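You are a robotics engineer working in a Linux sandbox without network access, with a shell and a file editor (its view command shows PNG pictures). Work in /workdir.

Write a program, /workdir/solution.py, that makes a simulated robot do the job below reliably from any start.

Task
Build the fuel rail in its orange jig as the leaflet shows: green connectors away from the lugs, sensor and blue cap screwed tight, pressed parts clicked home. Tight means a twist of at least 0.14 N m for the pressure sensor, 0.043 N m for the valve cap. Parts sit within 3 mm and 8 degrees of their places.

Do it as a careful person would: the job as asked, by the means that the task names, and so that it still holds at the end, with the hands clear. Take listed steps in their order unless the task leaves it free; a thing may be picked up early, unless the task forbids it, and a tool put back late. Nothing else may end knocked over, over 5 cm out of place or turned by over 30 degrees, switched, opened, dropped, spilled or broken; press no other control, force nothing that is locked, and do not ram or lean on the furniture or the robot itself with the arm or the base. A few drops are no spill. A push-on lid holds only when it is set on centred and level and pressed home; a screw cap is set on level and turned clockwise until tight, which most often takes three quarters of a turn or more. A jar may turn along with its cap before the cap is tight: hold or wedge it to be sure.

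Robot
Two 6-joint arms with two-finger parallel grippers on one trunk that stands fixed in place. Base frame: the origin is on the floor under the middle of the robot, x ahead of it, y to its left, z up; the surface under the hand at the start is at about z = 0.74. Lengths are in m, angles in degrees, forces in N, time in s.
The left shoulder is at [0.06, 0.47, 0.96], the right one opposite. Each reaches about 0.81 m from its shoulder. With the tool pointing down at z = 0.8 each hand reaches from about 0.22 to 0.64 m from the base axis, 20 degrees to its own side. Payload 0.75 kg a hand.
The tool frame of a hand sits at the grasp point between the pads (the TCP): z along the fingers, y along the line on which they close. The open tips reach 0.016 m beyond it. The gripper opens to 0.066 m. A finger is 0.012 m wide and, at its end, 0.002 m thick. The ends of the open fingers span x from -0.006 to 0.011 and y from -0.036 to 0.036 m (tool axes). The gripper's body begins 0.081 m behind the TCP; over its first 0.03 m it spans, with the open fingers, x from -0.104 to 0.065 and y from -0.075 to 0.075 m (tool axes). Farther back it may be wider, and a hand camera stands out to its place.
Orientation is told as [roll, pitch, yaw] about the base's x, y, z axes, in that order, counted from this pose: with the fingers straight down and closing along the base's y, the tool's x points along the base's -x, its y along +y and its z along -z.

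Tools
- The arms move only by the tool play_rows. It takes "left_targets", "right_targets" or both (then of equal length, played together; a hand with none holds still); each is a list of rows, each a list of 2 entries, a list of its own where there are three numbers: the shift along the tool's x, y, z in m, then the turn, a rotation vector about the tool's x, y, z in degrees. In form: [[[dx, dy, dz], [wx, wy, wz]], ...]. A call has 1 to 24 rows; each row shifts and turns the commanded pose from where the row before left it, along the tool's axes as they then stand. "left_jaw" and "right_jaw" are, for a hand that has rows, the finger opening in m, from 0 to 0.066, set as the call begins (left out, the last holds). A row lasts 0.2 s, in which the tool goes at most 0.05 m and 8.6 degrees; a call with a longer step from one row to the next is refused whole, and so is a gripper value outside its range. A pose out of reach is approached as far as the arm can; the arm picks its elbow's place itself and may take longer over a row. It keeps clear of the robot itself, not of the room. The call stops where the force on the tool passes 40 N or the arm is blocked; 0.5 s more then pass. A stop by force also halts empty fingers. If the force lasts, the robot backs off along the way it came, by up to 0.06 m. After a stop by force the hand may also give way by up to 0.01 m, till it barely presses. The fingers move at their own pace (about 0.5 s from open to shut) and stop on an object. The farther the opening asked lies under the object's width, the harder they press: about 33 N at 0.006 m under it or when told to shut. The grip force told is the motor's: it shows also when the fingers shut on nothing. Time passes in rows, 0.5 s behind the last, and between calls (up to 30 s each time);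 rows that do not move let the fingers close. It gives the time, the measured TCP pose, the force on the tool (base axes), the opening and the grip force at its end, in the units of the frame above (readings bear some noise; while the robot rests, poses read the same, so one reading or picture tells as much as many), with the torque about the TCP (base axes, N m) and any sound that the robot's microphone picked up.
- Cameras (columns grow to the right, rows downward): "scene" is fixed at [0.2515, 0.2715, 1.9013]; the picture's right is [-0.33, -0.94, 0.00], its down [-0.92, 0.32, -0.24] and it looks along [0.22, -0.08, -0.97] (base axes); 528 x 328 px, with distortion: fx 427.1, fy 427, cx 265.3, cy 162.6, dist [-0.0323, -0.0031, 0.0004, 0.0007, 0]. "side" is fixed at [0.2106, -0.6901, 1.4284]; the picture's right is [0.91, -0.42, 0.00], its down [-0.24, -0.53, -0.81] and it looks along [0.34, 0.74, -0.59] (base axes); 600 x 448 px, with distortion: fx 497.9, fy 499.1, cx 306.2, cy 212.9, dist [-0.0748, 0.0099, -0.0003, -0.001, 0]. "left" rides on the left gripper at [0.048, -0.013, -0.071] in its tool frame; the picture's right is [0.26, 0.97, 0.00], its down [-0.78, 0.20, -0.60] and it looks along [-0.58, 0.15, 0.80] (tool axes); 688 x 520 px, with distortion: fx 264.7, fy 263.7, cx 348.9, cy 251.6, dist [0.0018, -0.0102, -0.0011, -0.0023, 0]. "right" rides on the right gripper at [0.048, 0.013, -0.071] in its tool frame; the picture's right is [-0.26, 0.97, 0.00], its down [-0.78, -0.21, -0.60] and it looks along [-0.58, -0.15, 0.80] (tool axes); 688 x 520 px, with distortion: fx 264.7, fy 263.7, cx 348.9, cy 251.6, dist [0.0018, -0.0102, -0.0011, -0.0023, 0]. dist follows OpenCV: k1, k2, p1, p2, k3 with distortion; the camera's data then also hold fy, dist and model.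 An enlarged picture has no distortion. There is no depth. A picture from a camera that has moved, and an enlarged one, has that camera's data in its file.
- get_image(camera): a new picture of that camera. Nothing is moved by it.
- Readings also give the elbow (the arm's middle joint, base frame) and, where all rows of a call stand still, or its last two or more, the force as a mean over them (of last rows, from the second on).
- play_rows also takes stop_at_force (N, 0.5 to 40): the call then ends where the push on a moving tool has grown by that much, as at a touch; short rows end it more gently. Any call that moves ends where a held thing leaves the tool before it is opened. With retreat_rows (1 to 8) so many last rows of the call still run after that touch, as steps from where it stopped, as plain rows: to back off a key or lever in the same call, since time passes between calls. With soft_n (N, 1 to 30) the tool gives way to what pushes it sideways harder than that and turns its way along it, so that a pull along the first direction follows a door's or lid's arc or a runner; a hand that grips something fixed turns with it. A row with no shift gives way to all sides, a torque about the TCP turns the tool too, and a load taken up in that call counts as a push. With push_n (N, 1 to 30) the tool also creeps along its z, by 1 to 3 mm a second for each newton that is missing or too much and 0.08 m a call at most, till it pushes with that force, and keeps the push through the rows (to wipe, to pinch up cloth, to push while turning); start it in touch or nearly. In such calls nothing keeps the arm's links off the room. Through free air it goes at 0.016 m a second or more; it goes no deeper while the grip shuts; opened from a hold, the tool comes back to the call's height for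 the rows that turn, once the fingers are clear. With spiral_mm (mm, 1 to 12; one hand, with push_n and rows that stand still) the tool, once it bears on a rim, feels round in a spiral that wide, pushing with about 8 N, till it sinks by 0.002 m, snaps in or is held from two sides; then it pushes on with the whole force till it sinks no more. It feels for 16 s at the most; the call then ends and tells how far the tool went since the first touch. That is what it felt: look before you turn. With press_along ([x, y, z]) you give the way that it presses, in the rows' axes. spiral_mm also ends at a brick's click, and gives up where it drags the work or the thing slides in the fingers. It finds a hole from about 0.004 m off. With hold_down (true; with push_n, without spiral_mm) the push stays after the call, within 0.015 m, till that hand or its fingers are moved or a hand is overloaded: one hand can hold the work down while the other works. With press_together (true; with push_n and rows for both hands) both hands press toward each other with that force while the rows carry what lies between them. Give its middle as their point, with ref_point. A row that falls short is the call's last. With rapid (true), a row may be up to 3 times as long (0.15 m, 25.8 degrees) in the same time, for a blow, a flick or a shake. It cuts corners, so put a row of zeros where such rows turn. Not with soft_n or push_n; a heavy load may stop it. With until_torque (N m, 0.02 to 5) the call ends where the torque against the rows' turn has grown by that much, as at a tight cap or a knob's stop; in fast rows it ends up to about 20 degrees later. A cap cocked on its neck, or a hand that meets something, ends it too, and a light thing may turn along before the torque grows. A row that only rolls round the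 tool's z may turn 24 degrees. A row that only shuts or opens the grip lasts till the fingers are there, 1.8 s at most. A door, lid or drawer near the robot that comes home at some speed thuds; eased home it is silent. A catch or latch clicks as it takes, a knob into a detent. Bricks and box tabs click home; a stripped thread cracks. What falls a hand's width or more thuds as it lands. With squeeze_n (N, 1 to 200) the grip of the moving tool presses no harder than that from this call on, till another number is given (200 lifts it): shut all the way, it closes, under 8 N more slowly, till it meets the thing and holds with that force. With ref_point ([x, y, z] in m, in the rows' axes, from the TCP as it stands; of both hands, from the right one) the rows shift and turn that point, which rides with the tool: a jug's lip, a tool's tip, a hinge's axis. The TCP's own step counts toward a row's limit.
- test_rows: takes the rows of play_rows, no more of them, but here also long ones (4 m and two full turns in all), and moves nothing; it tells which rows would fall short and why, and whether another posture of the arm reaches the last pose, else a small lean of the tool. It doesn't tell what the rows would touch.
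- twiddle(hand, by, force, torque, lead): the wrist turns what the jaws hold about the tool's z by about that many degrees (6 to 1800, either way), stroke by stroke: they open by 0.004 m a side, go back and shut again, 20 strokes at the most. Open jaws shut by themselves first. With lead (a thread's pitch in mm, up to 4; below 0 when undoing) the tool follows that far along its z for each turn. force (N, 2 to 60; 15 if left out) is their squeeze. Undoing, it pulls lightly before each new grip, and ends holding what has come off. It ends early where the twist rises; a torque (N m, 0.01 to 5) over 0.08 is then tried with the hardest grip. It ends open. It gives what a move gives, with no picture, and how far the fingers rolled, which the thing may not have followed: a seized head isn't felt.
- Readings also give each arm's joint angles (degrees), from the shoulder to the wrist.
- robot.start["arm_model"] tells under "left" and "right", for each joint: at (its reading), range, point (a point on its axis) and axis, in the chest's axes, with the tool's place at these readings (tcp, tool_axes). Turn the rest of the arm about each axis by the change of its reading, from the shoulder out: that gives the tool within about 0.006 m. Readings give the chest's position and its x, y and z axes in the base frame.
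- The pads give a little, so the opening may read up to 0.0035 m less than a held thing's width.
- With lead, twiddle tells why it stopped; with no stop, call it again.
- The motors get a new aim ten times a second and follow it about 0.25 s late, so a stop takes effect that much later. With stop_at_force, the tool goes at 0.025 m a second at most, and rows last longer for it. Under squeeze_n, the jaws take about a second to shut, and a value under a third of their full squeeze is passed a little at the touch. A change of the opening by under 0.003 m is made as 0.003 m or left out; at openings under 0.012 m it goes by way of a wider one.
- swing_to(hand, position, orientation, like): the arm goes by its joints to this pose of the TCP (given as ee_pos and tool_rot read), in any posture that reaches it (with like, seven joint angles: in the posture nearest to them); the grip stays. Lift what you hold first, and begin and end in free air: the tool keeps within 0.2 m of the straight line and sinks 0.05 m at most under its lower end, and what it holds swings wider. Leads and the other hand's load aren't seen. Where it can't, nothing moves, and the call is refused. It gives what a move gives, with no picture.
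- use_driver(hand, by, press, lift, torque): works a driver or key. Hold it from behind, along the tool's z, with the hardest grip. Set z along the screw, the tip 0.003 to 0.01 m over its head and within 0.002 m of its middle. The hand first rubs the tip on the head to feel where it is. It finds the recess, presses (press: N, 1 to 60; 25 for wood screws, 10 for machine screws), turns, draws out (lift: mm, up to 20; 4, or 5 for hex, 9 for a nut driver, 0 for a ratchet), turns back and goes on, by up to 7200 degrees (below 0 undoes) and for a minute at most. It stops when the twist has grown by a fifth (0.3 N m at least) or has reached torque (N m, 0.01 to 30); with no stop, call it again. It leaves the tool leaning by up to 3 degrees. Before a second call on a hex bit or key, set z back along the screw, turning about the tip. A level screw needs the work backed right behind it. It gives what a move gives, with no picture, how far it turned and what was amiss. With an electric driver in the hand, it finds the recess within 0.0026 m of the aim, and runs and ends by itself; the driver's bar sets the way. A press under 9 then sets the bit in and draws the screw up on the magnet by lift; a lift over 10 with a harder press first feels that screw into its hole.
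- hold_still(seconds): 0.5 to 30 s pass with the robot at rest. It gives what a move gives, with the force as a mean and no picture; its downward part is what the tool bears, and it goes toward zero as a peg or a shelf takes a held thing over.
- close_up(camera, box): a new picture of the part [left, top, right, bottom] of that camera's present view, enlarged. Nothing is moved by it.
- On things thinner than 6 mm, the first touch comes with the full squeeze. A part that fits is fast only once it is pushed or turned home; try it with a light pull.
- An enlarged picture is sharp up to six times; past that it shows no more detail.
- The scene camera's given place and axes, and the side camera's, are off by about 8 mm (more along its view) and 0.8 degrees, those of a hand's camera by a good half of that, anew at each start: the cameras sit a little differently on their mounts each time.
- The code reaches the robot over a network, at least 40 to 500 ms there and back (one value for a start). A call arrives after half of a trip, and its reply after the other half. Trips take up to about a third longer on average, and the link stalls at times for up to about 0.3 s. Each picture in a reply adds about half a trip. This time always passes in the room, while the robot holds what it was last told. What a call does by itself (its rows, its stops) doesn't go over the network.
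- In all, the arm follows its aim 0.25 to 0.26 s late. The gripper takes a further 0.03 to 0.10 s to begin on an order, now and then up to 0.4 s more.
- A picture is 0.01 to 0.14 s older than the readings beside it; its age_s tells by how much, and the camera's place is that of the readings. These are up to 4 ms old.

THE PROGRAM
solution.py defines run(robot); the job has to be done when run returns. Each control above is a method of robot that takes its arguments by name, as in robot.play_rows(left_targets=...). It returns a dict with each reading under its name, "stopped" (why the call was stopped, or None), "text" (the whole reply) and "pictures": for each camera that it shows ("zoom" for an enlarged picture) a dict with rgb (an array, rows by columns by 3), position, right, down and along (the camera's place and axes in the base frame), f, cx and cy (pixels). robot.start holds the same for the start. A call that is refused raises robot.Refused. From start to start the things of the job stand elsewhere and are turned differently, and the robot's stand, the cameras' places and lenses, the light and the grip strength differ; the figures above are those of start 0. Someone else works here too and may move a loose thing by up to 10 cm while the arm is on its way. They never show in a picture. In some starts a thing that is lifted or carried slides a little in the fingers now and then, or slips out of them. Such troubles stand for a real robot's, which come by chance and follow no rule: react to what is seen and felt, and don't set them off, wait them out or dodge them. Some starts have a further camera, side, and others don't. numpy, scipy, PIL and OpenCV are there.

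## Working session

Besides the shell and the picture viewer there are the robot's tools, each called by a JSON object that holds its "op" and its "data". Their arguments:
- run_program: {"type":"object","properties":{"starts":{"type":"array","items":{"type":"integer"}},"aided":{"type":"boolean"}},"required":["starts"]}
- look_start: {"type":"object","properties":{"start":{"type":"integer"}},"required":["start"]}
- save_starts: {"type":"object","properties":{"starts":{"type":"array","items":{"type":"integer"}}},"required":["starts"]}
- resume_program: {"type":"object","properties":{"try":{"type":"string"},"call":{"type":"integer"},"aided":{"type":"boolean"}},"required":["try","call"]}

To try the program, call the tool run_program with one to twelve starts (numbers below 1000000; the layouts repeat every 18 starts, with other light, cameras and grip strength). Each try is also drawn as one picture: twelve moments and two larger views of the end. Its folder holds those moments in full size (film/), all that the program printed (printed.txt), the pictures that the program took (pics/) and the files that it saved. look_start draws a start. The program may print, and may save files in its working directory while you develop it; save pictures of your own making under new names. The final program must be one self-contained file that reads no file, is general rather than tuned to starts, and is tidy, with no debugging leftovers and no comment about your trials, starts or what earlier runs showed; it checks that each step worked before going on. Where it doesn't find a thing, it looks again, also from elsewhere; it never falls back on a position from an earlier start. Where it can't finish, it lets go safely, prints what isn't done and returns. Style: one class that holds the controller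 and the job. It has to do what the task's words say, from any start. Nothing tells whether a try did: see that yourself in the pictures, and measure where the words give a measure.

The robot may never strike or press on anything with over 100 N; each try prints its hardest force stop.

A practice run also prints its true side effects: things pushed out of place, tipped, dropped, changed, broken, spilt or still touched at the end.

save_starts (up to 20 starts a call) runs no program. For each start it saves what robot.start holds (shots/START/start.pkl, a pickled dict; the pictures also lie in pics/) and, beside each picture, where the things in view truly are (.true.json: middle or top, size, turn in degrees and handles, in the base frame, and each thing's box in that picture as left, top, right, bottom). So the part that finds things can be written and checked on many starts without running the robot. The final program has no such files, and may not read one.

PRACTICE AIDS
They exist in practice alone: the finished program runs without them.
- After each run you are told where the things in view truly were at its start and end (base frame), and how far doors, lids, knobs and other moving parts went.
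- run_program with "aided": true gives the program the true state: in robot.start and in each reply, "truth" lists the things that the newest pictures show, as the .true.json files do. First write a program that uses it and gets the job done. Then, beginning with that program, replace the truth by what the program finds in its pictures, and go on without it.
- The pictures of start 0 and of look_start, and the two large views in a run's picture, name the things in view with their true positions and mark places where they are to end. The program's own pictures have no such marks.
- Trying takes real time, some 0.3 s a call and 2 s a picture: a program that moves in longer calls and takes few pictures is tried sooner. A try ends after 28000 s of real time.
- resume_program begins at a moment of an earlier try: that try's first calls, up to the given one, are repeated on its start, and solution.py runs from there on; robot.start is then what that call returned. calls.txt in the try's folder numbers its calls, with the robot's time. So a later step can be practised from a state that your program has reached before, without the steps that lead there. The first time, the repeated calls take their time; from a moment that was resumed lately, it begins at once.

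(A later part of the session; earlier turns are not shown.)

```bash
cd /workdir && cat src/g_handle.py src/f_find.py
```

```text
    # ------------------------------------------------------------ choosing grasps

    def effort(self, arm, poses, spans, part):
        """How awkward and how tight tool poses are, with the fingers shut and open as far as their spans tell."""
        lean, (q, usable) = np.pi - slant(poses), self.joints(arm, poses)
        usable &= lean < 52 * DEG
        stretched = (shoulder_load(q, part.weight) > SHOULDER_LIFTS) * (1 + np.maximum(q[:, 1] / DEG - 48, 0) ** 2 / 25)
        cost, spans = np.where(usable, 2 * lean + strain(q) + stretched, np.inf), np.broadcast_to(spans, (len(q), 2))
        for shut, wide in np.unique(spans[usable], axis=0):
            rows = (spans == (shut, wide)).all(1)
            for opening in (wide, shut):
                rows &= np.isfinite(cost)
                room = self.headroom(poses[rows], fingers(opening), 1, part)
                cost[rows] += np.where(room < -1.5, np.inf, (room < 0.8) * (3 - room))
            rows &= np.isfinite(cost)
            for margin, price in ((3, 1.5), (6, 0.4)):
                cost[rows] += price * (self.headroom(poses[rows], fingers(wide), margin, part) < 0.8)
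            room = self.headroom(poses[rows], HAND_SKIN, 6, part)
            cost[rows] += np.where(room < 2, np.inf, np.maximum(25 - room, 0) / 25 + np.maximum(8 - room, 0))
        return cost

    def delivery_effort(self, arm, poses):
        """The effort of taking what the arm holds to these tool poses."""
        cost = self.effort(arm, poses, grasps_of(arm.held.kind).spans[arm.held.grasp], arm.held)
        return np.where(arm.pinned & (self.joints(arm, poses)[0][:, 1] < arm.q[1]), np.inf, cost)

    @staticmethod
    def askew(kind, leans):
        """The drawback of fitting a part whose axis leans against the hand's; leaning one way, it hides its seat."""
        awry = leans / DEG - 3
        return 0.0 if kind == 'rail' else np.where(abs(awry - 5) < 35, (awry / np.where(awry > 0, 12, 9)) ** 2, np.inf)

    @staticmethod
    def over_a_stroke(kind, costs):
        """From the efforts at each spin, the worst in the quarter turn that a screwed part has to make from there."""
        return np.max([np.roll(costs, k, -1) for k in range(7)], axis=0) if kind in PITCHES else costs

    def fitting_efforts(self, part, seat):
        """For each arm and grasp, the effort of fitting the part with it."""
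        grasps = grasps_of(part.kind)
        drawbacks = np.where(grasps.ends == TOP, grasps.drawbacks + self.askew(part.kind, grasps.leans), np.inf)
        costs, rows = np.array([drawbacks, drawbacks]), np.isfinite(drawbacks)
        for arm, cost in zip(self.arms, costs):
            cost[rows] += self.effort(arm, seat @ inverse(grasps.poses[rows]), grasps.spans[rows], part)
            if part.kind not in KEYED:
                spun = self.over_a_stroke(part.kind, cost.reshape(-1, len(SPINS)))
                cost[:] = np.repeat(spun.min(1), len(SPINS))
        return costs

    def picking_efforts(self, part, pose, fitting, detour=SETTING):
        """For each arm and grasp, the effort of picking the part up at a pose and of all that has to follow."""
        grasps, costs = grasps_of(part.kind), []
        poses, stands = pose @ inverse(grasps.poses), (part.kind not in LYING) & (abs(grasps.leans) < 41 * DEG)
        for arm, own, other in zip(self.arms, fitting, fitting[::-1]):
            handing = np.where((grasps.ends == FOOT) & (abs(grasps.leans) > 55 * DEG), HANDING + other.min(), np.inf)
            setting = detour + np.where(stands | (part.kind == 'rail'), 0, HANDING) + fitting.min()
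            onward = np.min([own, handing, setting], axis=0)
            costs.append(self.effort(arm, poses, grasps.spans, part) + grasps.drawbacks + onward)
        return np.array(costs)

    def plan_meeting(self, giver, fitting):
        """The other arm's best grasp on what the giver holds, its effort, and where the giver should hold it out."""
        part, taker, best = giver.held, self.other(giver), Record(cost=np.inf)
        grasps, costs = grasps_of(part.kind), fitting[self.arms.index(taker)].copy()
        takes, rows = part.in_hand @ inverse(grasps.poses), np.argsort(costs)[:150]
        for opening in np.unique(grasps.openings[rows]):
            same = rows[grasps.openings[rows] == opening]
            points = np.vstack([fingers(opening), fingers(opening - 9), HAND_SKIN[::2]])
            points = points @ np.swapaxes(takes[same, :3, :3], 1, 2) + takes[same, None, :3, 3]
            gaps = distance_from(hand_hulls(giver.opening + 3), points).min(1)
            costs[same] += np.where(gaps > 1.5, 4 / np.maximum(gaps, 1.5), np.inf)
        spots = carried(self.base, self.rng.uniform((290, -90, 80), (460, 90, 190), (4000, 3)) + (0, 0, TABLE_HEIGHT))
        poses = shift(*spots.T) @ hand_turns(self.rng, 4000, 80)
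        for grasp in rows[np.argsort(costs[rows])[:8]]:
            cost, hands = costs[grasp] + spots[:, 2] / 150, ((giver, poses), (taker, poses @ takes[grasp]))
            for arm, options in hands:
                q, usable = self.joints(arm, options)
                cost = cost + np.where(usable, strain(q) + 0.3 * (np.pi - slant(options)) ** 4, np.inf)
            for k in np.argsort(cost)[:20]:
                if cost[k] < best.cost and all(self.headroom(options[k], self.riders(arm), 30) > 25
                                               for arm, options in hands):
                    best = Record(cost=cost[k], grasp=grasp, pose=poses[k], fitting=costs[grasp])
        return best

    def rests_for(self, part):
        """The turns in which a held part is best set down: steady, with the fingers side by side over the table."""
        tilts = {'rail': (0,), 'ring': (0, 45, 135)}.get(part.kind, (0, 90, 180))
        spins = {'rail': 360, 'injector': 180, 'sensor': 60}.get(part.kind, 15)
        rests = np.array([turn('y', tilt * DEG) @ turn('z', spin * DEG) for tilt in tilts
                          for spin in range(0, 360, spins)])
        rests[:, 2, 3] = 0.3 - (part.drawing.corners @ rests[:, 2, :3].T).min(0)
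        hands = rests @ inverse(part.in_hand)
        tips = (fingers(grasps_of(part.kind).openings[part.grasp]) @ hands[:, 2, :3].T + hands[:, 2, 3]).min(0)
        drops = np.maximum(1.5 - tips, 0)
        awry = abs(hands[:, 2, 1]) + drops / 8 + 9 * (np.pi - slant(hands) > 52 * DEG) + \
            (part.kind in LYING) * abs(rests[:, 2, 2]) - (part.kind == 'ring') * rests[:, 2, 2]
        return (shift(z=drops) @ rests)[awry < awry.min() + 0.1]

    def plan_setting(self, arm, fitting):
        """A free place on the table for what the arm holds, from which it is best taken further."""
        part, rests, count = arm.held, self.rests_for(arm.held), 40000
        spots = np.c_[self.rng.uniform(240, 700, count), self.rng.normal(0, 260, count), np.zeros(count)]
        poses = shift(*(carried(self.base, spots) * (1, 1, 0)).T) @ turn('z', self.rng.uniform(0, 2 * np.pi, count)) @ \
            rests[self.rng.integers(len(rests), size=count)]
        q, free = self.joints(arm, poses @ inverse(part.in_hand))
        free &= (strain(q) < 4) & (q[:, 1] > (arm.q[1] if arm.pinned else -np.pi))
        with self.as_built(self.steps[:self.last_step(part)]):
            for point in part.drawing.skin[::3]:
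                spots = poses[free, :3, :3] @ point + poses[free, :3, 3]
                free[free] = (self.heights(spots, 12 if part.kind == 'rail' else 22) == 0) & self.on_bench(spots, 15)
            poses, swings = poses[free][:2000], abs(q - arm.q).max(1)[free][:2000]
            costs = self.delivery_effort(arm, poses @ inverse(part.in_hand)) / 2 + swings
            rows = []
            for taker in self.arms:
                beyond = np.maximum(np.linalg.norm(poses[:, :2, 3] - self.shoulder(taker)[:2], axis=1) - 500, 0)
                order = np.argsort(costs + beyond / 30 + self.rng.uniform(0, 1.2, len(costs)))
                rows += [k for k in order[:20] if np.isfinite(costs[k])]
            rows.sort(key=lambda k: costs[k] + self.picking_efforts(part, poses[k], fitting, 3 * SETTING).min())
        return next((pose for pose in poses[rows] if self.overloaded(arm, arm.q) or
                     self.route(arm, shift(z=20) @ pose @ inverse(part.in_hand))[1] < 8), None)

    # ------------------------------------------------------------ handling

    def slipped(self, arm):
        """Whether the fingers have shut on nothing where they should hold a part."""
        return arm.held is not None and arm.opening < grasps_of(arm.held.kind).widths[arm.held.grasp] - 6

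    def standoff(self, arm, pose, part):
        """A pose back along the tool's axis, with room for the hand, from which the camera sees the work."""
        poses = pose @ shift(z=-np.arange(50, 130, 10))
        return poses[np.argmax(self.headroom(poses, self.riders(arm), 5, part) > 6)]

    def close_on(self, arm, part, grasp, pose):
        """Comes in along the tool's axis and shuts the fingers on a part; gives its pose in the hand, if it is there."""
        grasps = grasps_of(part.kind)
        arm.jaw, planned = grasps.openings[grasp], grasps.poses[grasp]
        goal = pose @ inverse(planned)
        near = goal @ shift(z=-30)
        if self.drive(arm, self.straight(arm, self.pose(arm), near, 20) + self.straight(arm, near, goal, 6), True):
            spot = carried(inverse(planned), (PAD_X, 0, BITES[0][0]))
            miss = carried(inverse(self.pose(arm)) @ pose, spot) - carried(planned, spot)
            self.grip(arm, 0.0, squeeze_n=SQUEEZES.get(part.kind, 200))
            if -6 < arm.opening - grasps.widths[grasp] < 2.5:
                return shift(*miss * (1, 0, 1)) @ planned
        self.grip(arm, grasps.openings[grasp])
        self.move(arm, self.pose(arm) @ shift(z=-40), 12)
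        return None

    def let_go(self, arm, back=40):
        """Opens the fingers and draws them back along their axis."""
        part, arm.held, arm.pinned = arm.held, None, False
        self.grip(arm, max(grasps_of(part.kind).openings[part.grasp], arm.jaw))
        self.move(arm, self.pose(arm) @ shift(z=-back), 12)

    def take(self, part, fitting):
        """Grips a part with the grasp that suits what follows, after a close look at it; gives the arm that has it."""
        grasps, arm = grasps_of(part.kind), None
        for _ in range(4):
            costs, poses = self.picking_efforts(part, part.pose, fitting), part.pose @ inverse(grasps.poses)
            if arm:
                swings = np.arccos(np.clip(((poses[:, :3, :3] * self.pose(arm)[:3, :3]).sum((1, 2)) - 1) / 2, -1, 1))
                costs += 0.7
                costs[self.arms.index(arm)] += np.minimum(swings, 0.7) - 0.7
            index, grasp = np.unravel_index(costs.argmin(), costs.shape)
            if np.isinf(costs.min()):
                return None
            if arm is self.arms[index] and swings[grasp] < 0.7:
                break
            arm = self.arms[index]
            arm.jaw = min(grasps.openings[grasp] + 20, OPEN)
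            self.travel(arm, self.standoff(arm, poses[grasp], part))
            if not self.examine(arm, part):
                self.look_for(part)
                return None
        in_hand = self.close_on(arm, part, grasp, part.pose)
        if in_hand is None:
            return None
        arm.held, part.in_hand, part.grasp, part.pose = part, in_hand, grasp, None
        return arm

    def pick(self, part, fitting):
        """Takes a part and lifts it, after making room at it if need be; gives the arm that has it."""
        for bearable in (8, 12, 16):
            if part.pose is not None and self.room_at(part) > bearable + 20 * (part.kind == 'rail'):
                self.free(part)
        arm = None if part.pose is None else self.take(part, fitting)
        if arm:
            self.move(arm, shift(z=30) @ self.pose(arm), 8)
        return arm

    def still_holds(self, arm):
        """Tells whether the part is still in the hand; one that has slipped out is looked for."""
        if self.slipped(arm):
            part = arm.held
            part.pose = self.pose(arm) @ part.in_hand
            self.let_go(arm)
            self.look_for(part)
        return arm.held is not None

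    def put_down(self, arm, fitting):
        """Sets the held part on a free place of the table; tells whether there was one."""
        part = arm.held
        for _ in range(3):
            pose, before = self.plan_setting(arm, fitting), part.in_hand
            if pose is None or not self.travel(arm, shift(z=20) @ pose @ inverse(before)):
                return pose is not None
            seen = self.examine_held(arm, self.picture(arm, self.framing(part, self.pose(arm) @ before, 12), 3))
            if not apart(before, part.in_hand, 10, 8):
                break
        self.move(arm, pose @ inverse(part.in_hand), 4, True)
        part.pose = shift(z=0.3 - carried(pose, part.drawing.corners)[:, 2].min()) @ pose
        self.let_go(arm)
        if not seen or abs(np.sin(2 * slant(pose))) > 0.5:
            self.look_for(part)
        return True

    def hand_over(self, giver, meeting):
        """The giver holds the part out by its foot, and the other hand takes it by its top."""
        part, taker = giver.held, self.other(giver)
        grasps = grasps_of(part.kind)
        if not self.travel(giver, meeting.pose):
            return
        pose = self.pose(giver) @ part.in_hand
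        goal, taker.jaw = pose @ inverse(grasps.poses[meeting.grasp]), min(grasps.openings[meeting.grasp] + 20, OPEN)
        self.travel(taker, goal @ shift(z=-130), alone=False)
        self.move(taker, goal @ shift(z=-50), 30)
        view, in_hand = self.picture(taker, self.framing(part, pose, 12), 3), None
        fit = self.follow_held(view, part, self.pose(giver), 1.0, [(fingertip_drawing(giver.opening), self.pose(giver))])
        if fit.merit > LIKELY and apart(pose, fit.pose, 10, 12):
            part.in_hand = inverse(self.pose(giver)) @ fit.pose
        elif fit.merit > LIKELY:
            in_hand = self.close_on(taker, part, meeting.grasp, fit.pose)
        if in_hand is None:
            self.move(taker, goal @ shift(z=-130), 30)
            return
        self.let_go(giver, 110)
        taker.held, part.in_hand, part.grasp = part, in_hand, meeting.grasp

    # ------------------------------------------------------------ finding the parts

    def ground(self, point):
        """The height of what a loose part at this point rests on: the table or the plate of the jig."""
        return 8.0 if abs(point[0]) < 215 and abs(point[1] - 9) < 49 else 0.3

    def map_clutter(self, views):
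        """Bars the back of the bench where no view shows it bare; the leaflet there leans away from its foot."""
        cell, size = 4.0, (215, 400)
        to_base, corner = inverse(self.base @ shift(z=TABLE_HEIGHT)), np.array([140.0, -800.0])
        bare = np.zeros(size[::-1], bool)
        for view in views:
            light, a, b = np.moveaxis(view.tones, -1, 0)
            odd = ((light > 0.25) | (np.hypot(a, b) > 0.25)) & (silhouette(view, self.fixed) == 0)
            seen_from = Record(**{**vars(view), 'pose': to_base @ view.pose})
            odd, shown = plan_view(seen_from, np.float32(odd), 0.0, corner, size, cell)
            odd = cv2.morphologyEx(np.uint8(shown & (odd > 0.5)), cv2.MORPH_CLOSE, square(5)) | ~shown
            bare |= shown & (cv2.morphologyEx(odd, cv2.MORPH_OPEN, square(9)) == 0)
        x = corner[0] + cell * np.arange(size[0])
        barred = np.maximum.accumulate((~bare & (x > to_base[0, 3] + 170)) | (x > 810), axis=1)
        heights = np.uint8(np.minimum(barred * (15 + 2 * cell * np.cumsum(barred, axis=1)), 255))
        heights[:, 0] = 200
        to_map = shift(*-MAP_CORNER) @ inverse(to_base) @ shift(*corner) @ np.diag([cell, cell, 1, 1])
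        self.barred = cv2.warpAffine(heights, to_map[:2, [0, 1, 3]], MAP_SIZE[::-1], flags=cv2.INTER_NEAREST,
                                     borderMode=cv2.BORDER_REPLICATE)
        self.maps = {}

    def in_the_open(self, point):
        column, row = (point[:2] - MAP_CORNER).astype(int)
        return bool(self.on_bench(point)) and self.barred[row, column] == 0

    def guesses(self, kind, view, pixel):
        """The least misfit, and the likeliest poses, of a resting part whose mark is at this pixel."""
        shape, mark = DRAWINGS[kind], MARKS[kind][1]
        slid = []
        for pose in resting_turns(kind):
            lowest, anchor = carried(pose, shape.corners)[:, 2].min(), carried(pose, mark)
            spot = on_level(view, pixel, anchor[2] - lowest)
            spot = on_level(view, pixel, anchor[2] - lowest + self.ground(spot))
            slid.append(slide(view, shape, shift(*(spot - anchor)) @ pose, 15 if kind == 'damper' else 7))
        misfits, poses = zip(*sorted(slid, key=lambda guess: guess[0]))
        standing = [pose for pose in poses[4:] if abs(pose[2, 2]) > 0.99 and kind != 'rail']
        return misfits[0] + 0.4 * (1 - showing(view, shape, poses[0])), list(poses[:4]) + standing

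    def recognise(self, kind, view, guesses, views):
        """The best fit, in all the views, that grows from guesses made in one of them."""
        shape, best, blockers = DRAWINGS[kind], Record(merit=0.0), self.fixed + self.blockers()
        for guess in guesses:
            doubt = self.rest_doubt(guess, 3)
            pose = refine([view], shape, guess, doubt, (3, 2, 1.5), self.fixed).pose
            others = [other for other in views if showing(other, shape, pose) > 0.2]
            fit = refine(others, shape, pose, doubt, (4, 3, 2, 1.5, 1, 1), self.fixed, guess)
            share, count = agreement(others, shape, fit.pose, blockers)
            fit.merit = share * min(1, 0.55 + 0.3 * count) - 0.01 * fit.stray
            best = max(best, fit, key=lambda option: option.merit)
        return best

    @staticmethod
    def rest_doubt(pose, height):
        """How far a resting part may be from a guess: one that stands is level, one that lies may lean."""
        standing = abs(pose[2, 2]) > 0.99
        doubt = scatter((3, 3, 0.3), (0.3, 0.3, 5)) if standing else scatter((3, 3, height), 7)
        to_part = adjoint(frame(pose[:3, :3].T, 0))
        return to_part @ doubt @ to_part.T

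    def candidates(self, kind, views):
        """The patches in the views that may be a part of this kind, the best first."""
        paint, _, least, _ = MARKS[kind]
        found, screened = [], []
        for view in views:
            found += [Record(view=view, pixel=pixel, spot=on_level(view, pixel, 12.0), size=min(area / least, 3))
                      for pixel, area in patches(view, paint, self.blockers()) if least < area < 14 * least]
        for patch in sorted(found, key=lambda option: -option.size * self.rng.uniform(1, 1.1)):
            near = [other.misfit for other in screened if np.linalg.norm(other.spot - patch.spot) < 15]
            if len(near) < 3 and min(near, default=1) > 0.3 and len(screened) < 100 and self.in_the_open(patch.spot):
                patch.misfit, patch.guesses = self.guesses(kind, patch.view, patch.pixel)
                screened.append(patch)
        return sorted([patch for patch in screened if patch.misfit < 0.8], key=lambda option: option.misfit)

    def find_parts(self, views, enough):
        """Gives the parts whose places aren't known the best fits in these views, if they have enough merit."""
        def take(fit, least):
            if lost and fit.merit > least:
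                middle = carried(fit.pose, DRAWINGS[kind].middle)
                if all(np.linalg.norm(carried(pose, shape.middle) - middle) > 8 for shape, pose in self.blockers()):
                    lost.pop().pose = fit.pose

        for view in views:
            view.distances = edge_distances(view.tones)
        for kind in MARKS:
            lost, fits = [part for part in self.parts if part.kind == kind and part.pose is None], []
            for patch in self.candidates(kind, views) if lost else []:
                column, row = np.int32(patch.pixel)
                if lost and len(fits) < 16 and not silhouette(patch.view, self.blockers())[row, column]:
                    fits.append(self.recognise(kind, patch.view, patch.guesses, views))
                    take(fits[-1], SURE)
            for doubtful in sorted(fits, key=lambda option: -option.merit):
                take(doubtful, enough)

    def scan(self, around=None, reach=2000.0):
        """Views that show the bench, or the part of it round a point, twice over."""
        grid = np.meshgrid(np.arange(240, 790, 20), np.arange(-670, 680, 20), TABLE_HEIGHT)
        cells = carried(self.base, np.stack(grid, -1).reshape(-1, 3))
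        wanted = 2.0 * (np.linalg.norm(cells - (0 if around is None else around), axis=1) < reach)
        nearest = np.argmin([np.linalg.norm(cells - self.shoulder(arm), axis=1) for arm in self.arms], axis=0)
        views = []
        for k, arm in enumerate(self.arms):
            for _ in range(8):
                own = np.flatnonzero((nearest == k) & (wanted > 0))
                if (wanted[own] ** 2).sum() < min(60, reach / 5) or arm.held:
                    break
                poses = self.facing(arm, cells[self.rng.choice(own, 500)], 340, hand_turns(self.rng, 500, 35), -0.25)
                q, usable = self.joints(arm, poses)
                usable &= (self.headroom(poses, self.riders(arm), 30) > 30) & (abs(q[:, 3]) < 90 * DEG)
                cameras = poses[usable] @ arm.camera
                sight = cells - cameras[:, None, :3, 3]
                pixels = project(self.lenses[arm.name], sight @ cameras[:, :3, :3])
                shown = (abs(pixels - (344, 128)) < (325, 112)).all(-1) & (unit(sight)[..., 2] < -0.72)
                gains = shown @ (wanted ** 2 * np.where(nearest == k, 1, 0.5)) / (4 + abs(q[usable] - arm.q).max(1))
                self.travel(arm, poses[usable][gains.argmax()])
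                wanted = np.maximum(wanted - shown[gains.argmax()], 0)
                views += [self.picture(arm, zoom=1.8, middle=(x, 0)) for x in (0, PICTURE[0])]
        return views

    def survey(self, around=None, reach=2000.0):
        views = self.scan(around, reach)
        for view in views:
            self.sight_jig(view)
        if not self.blockers() and around is None:
            self.map_clutter(views)
        self.find_parts(views, LIKELY if around is None else SURE)

    def look_for(self, part):
        """Searches the bench round the place where a part has gone missing."""
        spot, part.pose = carried(part.pose, part.drawing.middle) * (1, 1, 0), None
        for reach in (60 + part.drawing.radius, 160 + part.drawing.radius):
            if part.pose is None:
                self.survey(spot, reach)

    def follow(self, view, shape, poses, doubt, blockers):
        """The fit of a drawing that is expected near one of some poses; if it isn't there, the search is widened."""
        view.distances, poses, best = edge_distances(view.tones), np.reshape(poses, (-1, 4, 4)), Record(merit=-1.0)
        scale = view.focal / np.linalg.norm(carried(poses[0], shape.middle) - view.pose[:3, 3])
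        for spread, pose in product((0, 2, 12), poses):
            start = search(view, shape, pose, doubt * spread, self.rng, blockers) if spread else pose
            fit = refine([view], shape, start, doubt * max(spread / 2, 1), (0.8 * scale, 0.5 * scale, 3, 2, 1.5, 1.5),
                         blockers, pose)
            fit.merit = agreement([view], shape, fit.pose, blockers)[0] - 0.003 * spread
            best = max(best, fit, key=lambda option: option.merit)
            if best.merit > 0.62:
                break
        return best

    def framing(self, part, pose, margin):
        """Points that frame a part, or the middle of a long one, with a margin."""
        corners = part.drawing.corners
        low, high = np.maximum(corners.min(0), -80) - margin, np.minimum(corners.max(0), 80) + margin
        return carried(pose, block(*np.c_[low, high].ravel()))

    def examine(self, arm, part):
        """Mends a resting part's pose from a close view; tells whether it was there."""
        view = self.picture(arm, self.framing(part, part.pose, 8), 3)
        poses = [part.pose] + [step.seat for step in self.steps if step.part is part]
        fit = self.follow(view, part.drawing, poses, self.rest_doubt(part.pose, 0.8), self.fixed + self.blockers(part))
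        if fit.merit > LIKELY:
            part.pose = fit.pose
        return fit.merit > LIKELY

    def follow_held(self, view, part, tool, adrift, blockers):
        """The fit of a held part, in a hand whose place is this uncertain; it may have swung round between the pads."""
        pads, best = shift(PAD_X, 0, BITES[0][0]), Record(merit=-1.0)
        for swing in (0, 28, -28, 56, -56):
            in_hand = pads @ turn('y', swing * DEG) @ inverse(pads) @ part.in_hand
            to_middle = adjoint(shift(*-part.drawing.middle) @ inverse(in_hand) @ pads)
            doubt = to_middle @ (scatter((0.6, 0.3, 1.0), (1.5, 4.0, 2.0)) + scatter(adrift, 0)) @ to_middle.T
            fit = self.follow(view, part.drawing, tool @ in_hand, doubt, blockers)
            fit.merit += -0.06 if swing else 0.06
            best = max(best, fit, key=lambda option: option.merit)
            if best.merit > SURE:
                break
        return best

    def examine_held(self, arm, view):
        """Mends the pose of the part in the hand; tells whether it was seen."""
        part, tool = arm.held, view.pose @ inverse(arm.camera)
        fit = self.follow_held(view, part, tool, 0.0, self.blockers())
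        if fit.merit > LIKELY:
            part.in_hand = inverse(tool) @ fit.pose
        return fit.merit > LIKELY
```

```bash
cd /workdir && cat src/d_control.py
```

```text
# ---------------------------------------------------------------- controller and job

PICTURE = np.array([688.0, 520.0])
MAP_CORNER, MAP_SIZE = np.array([-1000, -700]), (1500, 2000)
ARM_DOUBT = np.r_[60, 60, 8, np.array([0.5, 0.5, 4, 2, 1, 1, 4, 3, 4]) * DEG, 0.5, 0.4, 0.7, np.array([0.3] * 3) * DEG]
POSE_NOISE = scatter(0.3, 0.08)
SAG = np.array([0, 0.225, 0.13, 1.0, 0.6, 1.0]) * DEG
FRICTION = np.array([0.15, 0.7, 0.33, 0.25, 0.25, 0.25]) * DEG
OPEN = 66.0
WEIGHTS = {'rail': 4.0}
SQUEEZES = {'ring': 1.5}
PUSHES = {'rail': 9, 'valve cap': 7, 'sensor': 7, 'ring': 7, 'nozzle cap': 7}
PITCHES = {'valve cap': 1.2, 'sensor': 1.5}
KEYED, LYING, LAID = ('rail', 'injector'), ('injector', 'sensor', 'bush'), ('rail', 'ring', 'nozzle cap')
HANDING, SETTING = 2.5, 3.5
RIM = 1.3
SLIP_TWIST, SENSOR_TWIST = 0.09, 0.26
HEXAGON_HEIGHT, HEXAGON_OPENING = 17.0, 36.0
COUNTS = {'injector': 4, 'ring': 4, 'nozzle cap': 4, 'bush': 2}
LIKELY, SURE = 0.45, 0.55


def leaflet():
    """The steps in their order: what goes where, how far it has to go in, and the drawing and pose of its host."""
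    def step(kind, host, x, y, entry, seat):
        return Record(kind=kind, host=host, seat=host[1] @ shift(x, y, seat), depth=entry - seat,
                      cant=None, part=None, done=False)

    rail = DRAWINGS['rail'], RAIL_SEAT
    injectors = [step('injector', rail, x, 0, 32, 21) for x in CUPS]
    nozzles = [(DRAWINGS['injector'], injector.seat) for injector in injectors]
    return [step('rail', (FIXTURE, np.eye(4)), 0, 0, 39, 26), step('inlet cap', rail, 179, 0, 58, 43),
            step('damper', rail, 93, 0, 28, 17.5), step('valve cap', rail, -93, 0, 36, 28.4),
            step('sensor', rail, 0, 0, 28, 19.6), *[step('bush', rail, x, LUG_HOLE, 10, 2.8) for x in (-93, 93)], *injectors,
            *[step('ring', nozzle, 0, 0, 78.3, 55) for nozzle in nozzles],
            *[step('nozzle cap', nozzle, 0, 0, 78.3, 65) for nozzle in nozzles]]


class FuelRailJob:
    """Calibrates both arms on the jig, finds the parts and builds them in, in the leaflet's order."""

    def __init__(self, robot):
        self.robot, self.reading = robot, robot.start
        self.rng = np.random.default_rng(0)
        self.base = shift(z=-TABLE_HEIGHT)
        self.fixed, self.barred = [], np.zeros(MAP_SIZE, np.uint8)
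        self.parts = [Record(kind=kind, drawing=shape, weight=WEIGHTS.get(kind, 0.2), pose=None)
                      for kind, shape in DRAWINGS.items() for _ in range(COUNTS.get(kind, 1))]
        self.steps, self.maps, self.clicked = leaflet(), {}, False
        self.arms = [self.new_arm(name, side) for name, side in SIDES.items()]

    # ------------------------------------------------------------ readings and calibration

    def new_arm(self, name, side):
        shoulder = shift(*np.round(np.array(self.reading['chest position']) * 1000) + [60, -470 * side, 0])
        arm = Record(name=name, side=side, shoulder=shoulder, errors=np.zeros(18), doubt=np.diag(ARM_DOUBT ** 2),
                     sightings=[], bias=np.zeros((2, 6)), grey=np.full(3, 128.0), held=None, jaw=OPEN, pinned=False)
        self.read(arm)
        arm.command = arm.told
        arm.camera = arm.told_camera = inverse(shoulder @ links(side, arm.q)[-1]) @ \
            self.camera_pose(self.reading['pictures'][name])
        return arm

    @staticmethod
    def camera_pose(picture):
        axes = Rotation.from_matrix(np.c_[picture['right'], picture['down'], picture['along']]).as_matrix()
        return frame(axes, np.array(picture['position']) * 1000)

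    def read(self, arm):
        """Takes the newest readings; the tool's pose is told more finely than the joints, so both are used."""
        name = arm.name
        rotation = Rotation.from_euler('xyz', self.reading[name + '_tool_rot'], degrees=True).as_matrix()
        arm.told = frame(rotation @ FINGERS_DOWN, np.array(self.reading[name + '_ee_pos']) * 1000)
        q = np.delete(self.reading[name + '_joint angles'], 2) * DEG
        frames = arm.shoulder @ links(arm.side, q)
        weights = np.repeat([0.0075, 1], 3)
        slopes = adjoint(frame(frames[-1, :3, :3].T, 0)) @ jacobian(arm.side, frames, frames[-1, :3, 3])
        arm.q = q + np.linalg.lstsq(np.vstack([slopes * weights[:, None], np.eye(6)]),
                                    np.r_[difference(frames[-1], arm.told) * weights, np.zeros(6)], rcond=None)[0]
        arm.opening = self.reading[name + '_grip_width'] * 1000

    def call(self, control, **arguments):
        self.reading = getattr(self.robot, control)(**arguments)
        self.clicked |= any(line.startswith('heard') and ('snap' in line or 'click' in line)
                            for line in self.reading['text'].splitlines())
        for arm in self.arms:
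            self.read(arm)
        return self.reading

    def frames(self, arm, q):
        """The true frames of the joints and the tool at these joint readings."""
        frames = self.base @ arm.shoulder @ nudge(arm.errors[:6]) @ links(arm.side, q + arm.errors[6:12])
        frames[-1] = frames[-1] @ nudge(arm.errors[12:])
        return frames

    def pose(self, arm, q=None):
        return self.frames(arm, arm.q if q is None else q)[-1]

    def shoulder(self, arm):
        return self.frames(arm, arm.q)[0, :3, 3]

    def joints(self, arm, poses):
        """The joint readings that truly bring the tool to these poses, and whether the arm can take them."""
        root = self.base @ arm.shoulder @ nudge(arm.errors[:6])
        q, reached = joints_for(arm.side, inverse(root) @ poses @ inverse(nudge(arm.errors[12:])))
        q = q - arm.errors[6:12]
        return q, reached & ((q > JOINT_LIMITS[0]) & (q < JOINT_LIMITS[1])).all(-1)

    def camera_slopes(self, arm, q):
        """The camera's pose, and how it changes with each of the arm's errors."""
        frames = self.frames(arm, q)
        camera = frames[-1] @ arm.camera
        slopes = np.c_[adjoint(inverse(camera) @ self.base @ arm.shoulder @ nudge(arm.errors[:6])),
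                       adjoint(frame(camera[:3, :3].T, 0)) @ jacobian(arm.side, frames, camera[:3, 3]),
                       adjoint(inverse(arm.camera))]
        return camera, slopes

    def calibrate(self, arm, rounds):
        """Fits the arm's errors to all its sightings of the jig, trusting those less that stand out."""
        for _ in range(rounds):
            normal, pull = np.diag(ARM_DOUBT ** -2.0), -arm.errors / ARM_DOUBT ** 2
            for sighting in arm.sightings:
                camera, slopes = self.camera_slopes(arm, sighting.q)
                miss = difference(camera, sighting.camera)
                weight = sighting.weight / (1 + (rounds == 1) * miss @ sighting.weight @ miss / 30)
                normal += slopes.T @ weight @ slopes
                pull += slopes.T @ weight @ miss
            arm.doubt = np.linalg.inv(normal)
            arm.errors = arm.errors + arm.doubt @ pull

    # ------------------------------------------------------------ pictures

    def picture(self, arm, points=None, zoom=1.0, middle=PICTURE / 2):
        """A view from the arm's camera, enlarged round a pixel, or round points of the world as far as they fit."""
        if points is not None:
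            in_camera = carried(inverse(self.pose(arm) @ arm.camera), np.reshape(points, (-1, 3)))
            pixels = project(self.lenses[arm.name], in_camera)
            middle = (pixels.min(0) + pixels.max(0)) / 2
            zoom = np.clip((PICTURE / (np.ptp(pixels, axis=0) + 1)).min(), 1, zoom)
        corner = np.clip(middle - PICTURE / zoom / 2, 0, PICTURE - PICTURE / zoom)
        box = np.r_[corner, corner + PICTURE / zoom].round().tolist()
        return self.view_of(arm, self.robot.close_up(camera=arm.name, box=box)['pictures']['zoom'])

    def view_of(self, arm, shot):
        tool = inverse(arm.shoulder) @ self.camera_pose(shot) @ inverse(arm.told_camera)
        view = Record(arm=arm, q=joints_for(arm.side, tool)[0], opening=arm.opening, focal=shot['f'],
                      centre=np.array([shot['cx'], shot['cy']]), masked=np.ones(shot['rgb'].shape[:2], np.uint8))
        view.pose = self.pose(arm, view.q) @ arm.camera
        view.masked[4:-4, 4:-4] = 0
        for side in (1, -1):
            for k in range(len(FINGER) - 1):
                corners = carried(inverse(arm.camera), finger_corners(side, arm.opening, FINGER[k:k + 2]))
                fill(view.masked, project(view, corners), 1)
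        view.masked = cv2.dilate(view.masked, np.ones((7, 7), np.uint8))
        pixels = np.argwhere(view.masked[::12, ::12] == 0) * 12
        spots = on_level(view, pixels[:, ::-1], 0.0)
        on_table = (self.heights(spots, 20) == 0) & self.on_bench(spots)
        if on_table.sum() > 150:
            arm.grey = np.median(shot['rgb'][tuple(pixels[on_table].T)], axis=0) + 1.0
        view.tones = tones_of(shot['rgb'], arm.grey)
        return view

    def on_bench(self, points, margin=0.0):
        x, y, _ = np.moveaxis(carried(inverse(self.base), points), -1, 0)
        return (x > 200 + margin) & (x < 820 - margin) & (abs(y) < 690 - margin)

    def find_camera(self, arm):
        """Finds where the camera sits on its hand from the fingers' edges at three openings."""
        shots = []
        for opening in (OPEN, 45.0, 24.0):
            self.grip(arm, opening)
            view = self.picture(arm, carried(self.pose(arm), (0, 0, 5)), 2.2)
            view.masked[4:-4, 4:-4] = 0
            shots.append((view, fingertip_drawing(arm.opening)))
        doubt, best = scatter(3.5, 0.5), None
        to_camera = adjoint(inverse(arm.told_camera))
        for view, fingers in shots[:2] * 2:
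            view.pose = arm.told_camera
            at_middle = adjoint(shift(*-fingers.middle) @ arm.told_camera)
            pose = search(view, fingers, np.eye(4), at_middle @ doubt @ at_middle.T, self.rng)
            fits = []
            for other, drawn in shots:
                other.pose = arm.told_camera
                at_middle = adjoint(shift(*-drawn.middle) @ arm.told_camera)
                fits.append(refine([other], drawn, pose, at_middle @ scatter(3.5, 0.3) @ at_middle.T,
                                   (5, 3, 2, 1.5, 1.2), expected=np.eye(4)))
            score = np.mean([fit.score for fit in fits])
            if best is None or score > best.score:
                evidence = sum(fit.evidence for fit in fits) + to_camera.T @ np.linalg.inv(doubt) @ to_camera * 1e-3
                step = np.linalg.solve(evidence, sum(fit.evidence @ difference(pose, fit.pose) for fit in fits))
                best = Record(score=score, pose=pose @ nudge(step))
            if best.score > 0.7:
                break
        arm.camera = inverse(best.pose) @ arm.told_camera
        return best.score

    def sight_jig(self, view, doubt=None):
        """Looks for the jig in a view; where it is found, the view's pose and the arm's calibration are mended."""
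        arm = view.arm
        view.pose, slopes = self.camera_slopes(arm, view.q)
        to_middle = adjoint(shift(*-FIXTURE.middle) @ view.pose)
        if doubt is None:
            doubt = to_middle @ (slopes @ arm.doubt @ slopes.T + 4 * POSE_NOISE) @ to_middle.T
        blockers = self.blockers()
        for attempt in range(3):
            start = np.eye(4)
            if attempt or np.trace(doubt[:3, :3]) > 3:
                start = search(view, FIXTURE, start, doubt * (1 + attempt), self.rng, blockers)
            fit = refine([view], FIXTURE, start, doubt * 9, (2, 1.5, 1, 1, 0.8), blockers, np.eye(4))
            if fit.count < 60:
                break
            if fit.score > 0.66:
                view.pose = inverse(fit.pose) @ view.pose
                to_camera = adjoint(view.pose)
                doubt = np.linalg.inv(to_camera.T @ fit.evidence @ to_camera + np.linalg.inv(scatter(50, 10)))
                arm.sightings.append(Record(q=view.q, camera=view.pose, weight=np.linalg.inv(doubt + POSE_NOISE)))
                self.calibrate(arm, 3 if len(arm.sightings) < 5 else 1)
                return True
        return False

    # ------------------------------------------------------------ room to move

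    def blockers(self, but=None):
        return [(part.drawing, part.pose) for part in self.parts if part is not but and part.pose is not None]

    def heights(self, points, margin, but=None):
        """The height of the highest thing within a margin of each point."""
        things = self.fixed + self.blockers(but)
        state = b''.join(pose.round(1).tobytes() for _, pose in things)
        if state not in self.maps:
            heights = self.barred.copy()
            hulls = [carried(pose, hull) for shape, pose in things for hull in shape.hulls]
            for hull in sorted(hulls, key=lambda corners: corners[:, 2].max()):
                fill(heights, hull[:, :2] - MAP_CORNER, int(np.clip(hull[:, 2].max().round(), 0, 255)))
            self.maps = dict(list(self.maps.items())[-1:] + [(state, {0: heights})])
        maps = self.maps[state]
        if margin not in maps:
            maps[margin] = cv2.dilate(maps[0], disc(margin) if margin < 8 else square(2 * margin + 1))
        cells = np.clip((points[..., :2] - MAP_CORNER).round().astype(int), 0, np.array(MAP_SIZE[::-1]) - 1)
        return maps[margin][cells[..., 1], cells[..., 0]]

    def headroom(self, poses, points, margin, but=None, floor=0):
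        """How high the lowest of some points that ride with the tool stays over what lies under it."""
        spots = points @ np.swapaxes(poses[..., :3, :3], -1, -2) + poses[..., None, :3, 3]
        heights = self.heights(spots, margin, but)
        return (spots[..., 2] - np.where(heights == 255, 330, np.maximum(heights, floor, dtype=float))).min(-1)

    @contextmanager
    def as_built(self, steps):
        """For the while, the parts of these steps count as standing in their seats."""
        fixed, self.fixed = self.fixed, self.fixed + [(DRAWINGS[step.kind], step.seat) for step in steps]
        yield
        self.fixed = fixed

    def riders(self, arm):
        """Points on the hand and on what it holds."""
        points = [fingers(max(arm.jaw, arm.opening))[::3], HAND_SKIN[::2]]
        if arm.held:
            points.append(carried(arm.held.in_hand, arm.held.drawing.skin))
        return np.vstack(points)

    # ------------------------------------------------------------ motion

    def yielding(self, arm, q, force, point):
        """How far the joints give under a force at a point of the tool frame."""
        frames = self.frames(arm, q)
        return jacobian(arm.side, frames, carried(frames[-1], point))[:3].T @ force / JOINT_STIFFNESS

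    def lag(self, arm, q, way):
        """How far the joints stay off their aim after moving one way (1, -1) or while they rest (0)."""
        sag = SAG * weight_torques(arm.side, q)
        if arm.held:
            sag = sag + self.yielding(arm, q, (0, 0, -arm.held.weight), arm.held.in_hand[:3, 3])
        return sag - way * (FRICTION + [0, 0.3, 0, 0, 0, 0] * abs(sag)) + arm.bias[0] + way * arm.bias[1]

    def send(self, arm, aims, **options):
        """Plays joint aims as rows; tells whether they ran through."""
        poses, last = [], arm.command
        for aim in aims:
            pose = arm.shoulder @ links(arm.side, aim)[-1]
            step = difference(last, pose)
            count = int(max(np.linalg.norm(step[:3]) / 49, np.linalg.norm(step[3:]) / (8.5 * DEG))) + 1
            poses += [last @ nudge(step * (k + 1) / count) for k in range(count)]
            last = pose
        for batch in np.array_split(poses, (len(poses) + 23) // 24):
            steps = [difference(a, b) for a, b in zip([arm.command, *batch], batch)]
            rows = [[(step[:3] / 1000).tolist(), (step[3:] / DEG).tolist()] for step in steps]
            reply = self.call('play_rows', **{arm.name + '_targets': rows, arm.name + '_jaw': arm.jaw / 1000},
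                              **options)
            arm.command = batch[-1]
            if reply['stopped'] or np.linalg.norm(arm.command[:3, 3] - arm.told[:3, 3]) > 45:
                arm.command = arm.told
                self.anchor(arm)
                return False
        return True

    def anchor(self, arm):
        """Orders the arm to where it is: this takes off any push, and makes its commanded pose known anew."""
        aim = arm.q - self.lag(arm, arm.q, 0)
        pose = arm.shoulder @ links(arm.side, aim)[-1]
        angles = Rotation.from_matrix(pose[:3, :3] @ FINGERS_DOWN).as_euler('xyz', degrees=True)
        with suppress(self.robot.Refused):
            self.call('swing_to', hand=arm.name, position=(pose[:3, 3] / 1000).tolist(), orientation=angles.tolist(),
                      like=np.insert(aim / DEG, 2, 0).tolist())
            arm.command = pose

    def overloaded(self, arm, q):
        return arm.held is not None and shoulder_load(q, arm.held.weight) > SHOULDER_LIFTS + 0.25

    def spared(self, arm, path):
        """Far out, the shoulder holds a heavy load but can't raise it: there the elbow has to make the height."""
        eased = [arm.q]
        for q in path:
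            if q[1] < eased[-1][1] and self.overloaded(arm, eased[-1]):
                wanted, held = self.frames(arm, q), np.r_[q[0], eased[-1][1], q[2:]]
                for _ in range(4):
                    elbow, wrist = self.frames(arm, held)[[2, 4], :3, 3]
                    held[2] += (wrist[2] - wanted[4, 2, 3]) / np.linalg.norm((wrist - elbow)[:2])
                    held[2] = max(held[2], JOINT_LIMITS[0, 2] + 8 * DEG)
                q = self.joints(arm, shift(*(self.frames(arm, held)[4, :3, 3] - wanted[4, :3, 3])) @ wanted[-1])[0]
                q[1] = held[1]
            eased.append(q)
        return eased[1:]

    def aims(self, arm, path, push=0.0):
        """Aims that lead each joint along a path by its friction, and press the fingertips down; the last way too."""
        aims, way = [], np.zeros(6)
        for last, q in zip([arm.q, *path], path):
            way = np.clip(way + (q - last) / (0.03 * DEG), -1, 1)
            aims.append(q - self.lag(arm, q, way) + self.yielding(arm, q, (0, 0, -push), (PAD_X, 0, TIP)))
        return aims, way

    def drive(self, arm, path, exact=False):
        """Takes the joints along a path, and leaves them where they don't creep."""
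        if exact:
            self.anchor(arm)
        path = self.spared(arm, path)
        (aims, way), last = self.aims(arm, path), path[-1]
        moved = abs(last - arm.q) > 0.25 * DEG
        arrived = self.send(arm, aims + aims[-1:] * (2 if exact else 1) + [last - self.lag(arm, last, 0)])
        if arrived and exact:
            miss = np.clip(arm.q - last, -0.4 * DEG, 0.4 * DEG) * moved
            arm.bias += 0.1 * np.array([miss, miss * way])
        return arrived

    def straight(self, arm, start, goal, step):
        """The joint path along a straight line of the tool."""
        way = difference(start, goal)
        count = int(max(np.linalg.norm(way[:3]) / step, np.linalg.norm(way[3:]) / (min(step / 4, 7) * DEG))) + 1
        return list(self.joints(arm, np.array([start @ nudge(way * (k + 1) / count) for k in range(count)]))[0])

    def move(self, arm, goal, step=20.0, exact=False):
        return self.drive(arm, self.straight(arm, self.pose(arm), goal, step), exact)

    def crossing(self, arm, start, goal, count):
        """The joint path from one pose to another; the rail's length is kept level on it, by turning about the wrist."""
        path = np.linspace(*self.joints(arm, np.array([start, goal]))[0], count + 1)
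        if not arm.held or arm.held.kind != 'rail':
            return list(path)
        wrists = self.pose(arm, path) @ shift(z=-HAND)
        along = wrists[1:-1, :3, :3] @ arm.held.in_hand[:3, 0]
        wrists[1:-1, :3, :3] = Rotation.from_rotvec(np.cross(along, along * (1, 1, 0))).as_matrix() @ wrists[1:-1, :3, :3]
        return list(self.joints(arm, wrists @ shift(z=HAND))[0])

    def route(self, arm, goal):
        """The joint path up, across as low as is safe, and down to a pose, and how much headroom it lacks."""
        start, riders = self.pose(arm), self.riders(arm)
        level, lack = min(start[2, 3], goal[2, 3]), 0.0
        pace, floor = (0.6, 0) if arm.held and arm.held.kind == 'rail' else (1.0, 25)
        for _ in range(8):
            level += np.clip(lack + 2, 8, 60) * (lack > 0)
            tops = [shift(z=max(level - pose[2, 3], 0)) @ pose for pose in (start, goal)]
            probes = self.pose(arm, np.array(self.spared(arm, self.crossing(arm, *tops, 20))))
            steps = np.array([difference(u, v) for u, v in zip(probes, probes[1:])])
            length = np.linalg.norm(steps[:, :3], axis=1).sum()
            lack = min(22, 8 + length / 8) - self.headroom(probes, riders, 20, floor=floor * (length > 150)).min()
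            if lack <= 0:
                break
        count = int(max(length / 42, np.linalg.norm(steps[:, 3:], axis=1).sum() / (7.8 * DEG)) / pace) + 1
        path = self.straight(arm, start, tops[0], 35 * pace) if tops[0][2, 3] > start[2, 3] else []
        path += self.crossing(arm, *tops, count)[1:]
        if tops[1][2, 3] > goal[2, 3]:
            path += self.straight(arm, tops[1], goal, 30 * pace)
        before = path[-2] if len(path) > 1 else arm.q
        return path[:-1] + [0.75 * path[-1] + 0.25 * before, path[-1]], lack

    def tucked(self, arm, shoulder):
        """A free pose with the shoulder at this angle and under little load, in which the rail's length lies level."""
        waist, elbow, yaw, roll = self.rng.uniform((20, 50, -180, -58), (80, 115, 180, 58), (30000, 4)).T * DEG
        wrists = self.pose(arm, np.c_[waist, np.full(30000, shoulder), elbow, np.zeros((30000, 3))]) @ shift(z=-HAND)
        poses = turn('z', yaw) @ turn('x', roll) @ inverse(arm.held.in_hand)
        poses[:, :3, 3] = wrists[:, :3, 3] + HAND * poses[:, :3, 2]
        q, usable = self.joints(arm, poses)
        loads = shoulder_load(q, arm.held.weight) - SHOULDER_LIFTS
        usable &= (loads < 0) & (poses[:, 2, 3] > 40) & (poses[:, 2, 3] < 180)
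        for end in (-190, 190):
            usable &= self.on_bench((poses @ arm.held.in_hand @ shift(x=end))[:, :3, 3], -20)
        costs = 3 * np.maximum(loads + 0.7, 0) + abs(roll) + abs(q - arm.q) @ (1, 0, 0, 0.3, 0, 0.5) + strain(q) / 2
        poses, costs = poses[usable][:3000], costs[usable][:3000]
        room = self.headroom(poses, self.riders(arm)[::2], 20)
        costs = np.where(room > 12, costs + abs(room - 35) / 60, np.inf)
        return next((poses[k] for k in np.argsort(costs)[:30] if costs[k] < np.inf and self.route(arm, poses[k])[1] < 8), None)

    def relieve(self, arm):
        """Swings the rail away from the back of the bench, tucks it under the forearm, and so raises the shoulder."""
        self.drive(arm, self.route(arm, self.pose(arm, np.r_[max(arm.q[0], 56 * DEG), arm.q[1:]]))[0])
        for shoulder in (arm.q[1], 28 * DEG):
            pose = None if self.slipped(arm) else self.tucked(arm, shoulder)
            if pose is None or not self.drive(arm, self.route(arm, pose)[0]):
                return

    def travel(self, arm, goal, exact=False, alone=True):
        """Goes to a pose after the other arm has made room; a stop by the joints' friction is tried again."""
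        if alone:
            self.park(self.other(arm))
        for _ in range(4):
            if self.overloaded(arm, arm.q) and self.joints(arm, goal)[0][1] < arm.q[1] - 1.5 * DEG:
                self.relieve(arm)
                arm.pinned = self.overloaded(arm, arm.q)
            elif self.drive(arm, self.route(arm, goal)[0], exact):
                return not self.slipped(arm)
            if self.slipped(arm):
                break
        return False

    def grip(self, arm, opening, **options):
        arm.jaw = opening
        still = [[[0, 0, 0], [0, 0, 0]]]
        self.call('play_rows', **{arm.name + '_targets': still, arm.name + '_jaw': opening / 1000}, **options)

    def park(self, arm):
        pose = self.base @ frame(FINGERS_DOWN, (250, -600 * arm.side, TABLE_HEIGHT + 270))
        if np.linalg.norm(self.pose(arm)[:3, 3] - pose[:3, 3]) > 40:
            self.travel(arm, pose, alone=False)

    def other(self, arm):
        return self.arms[arm is self.arms[0]]

    def facing(self, arm, point, distance, turns, aside=-0.12):
        """Tool poses, turned as given, from which the camera sees a point just past the fingertips."""
        poses = np.array(turns)
        poses[..., :3, 3] = point - poses[..., :3, :3] @ (arm.camera[:3, 3] + distance * unit(np.array([aside, 0, 1])))
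        return poses
```

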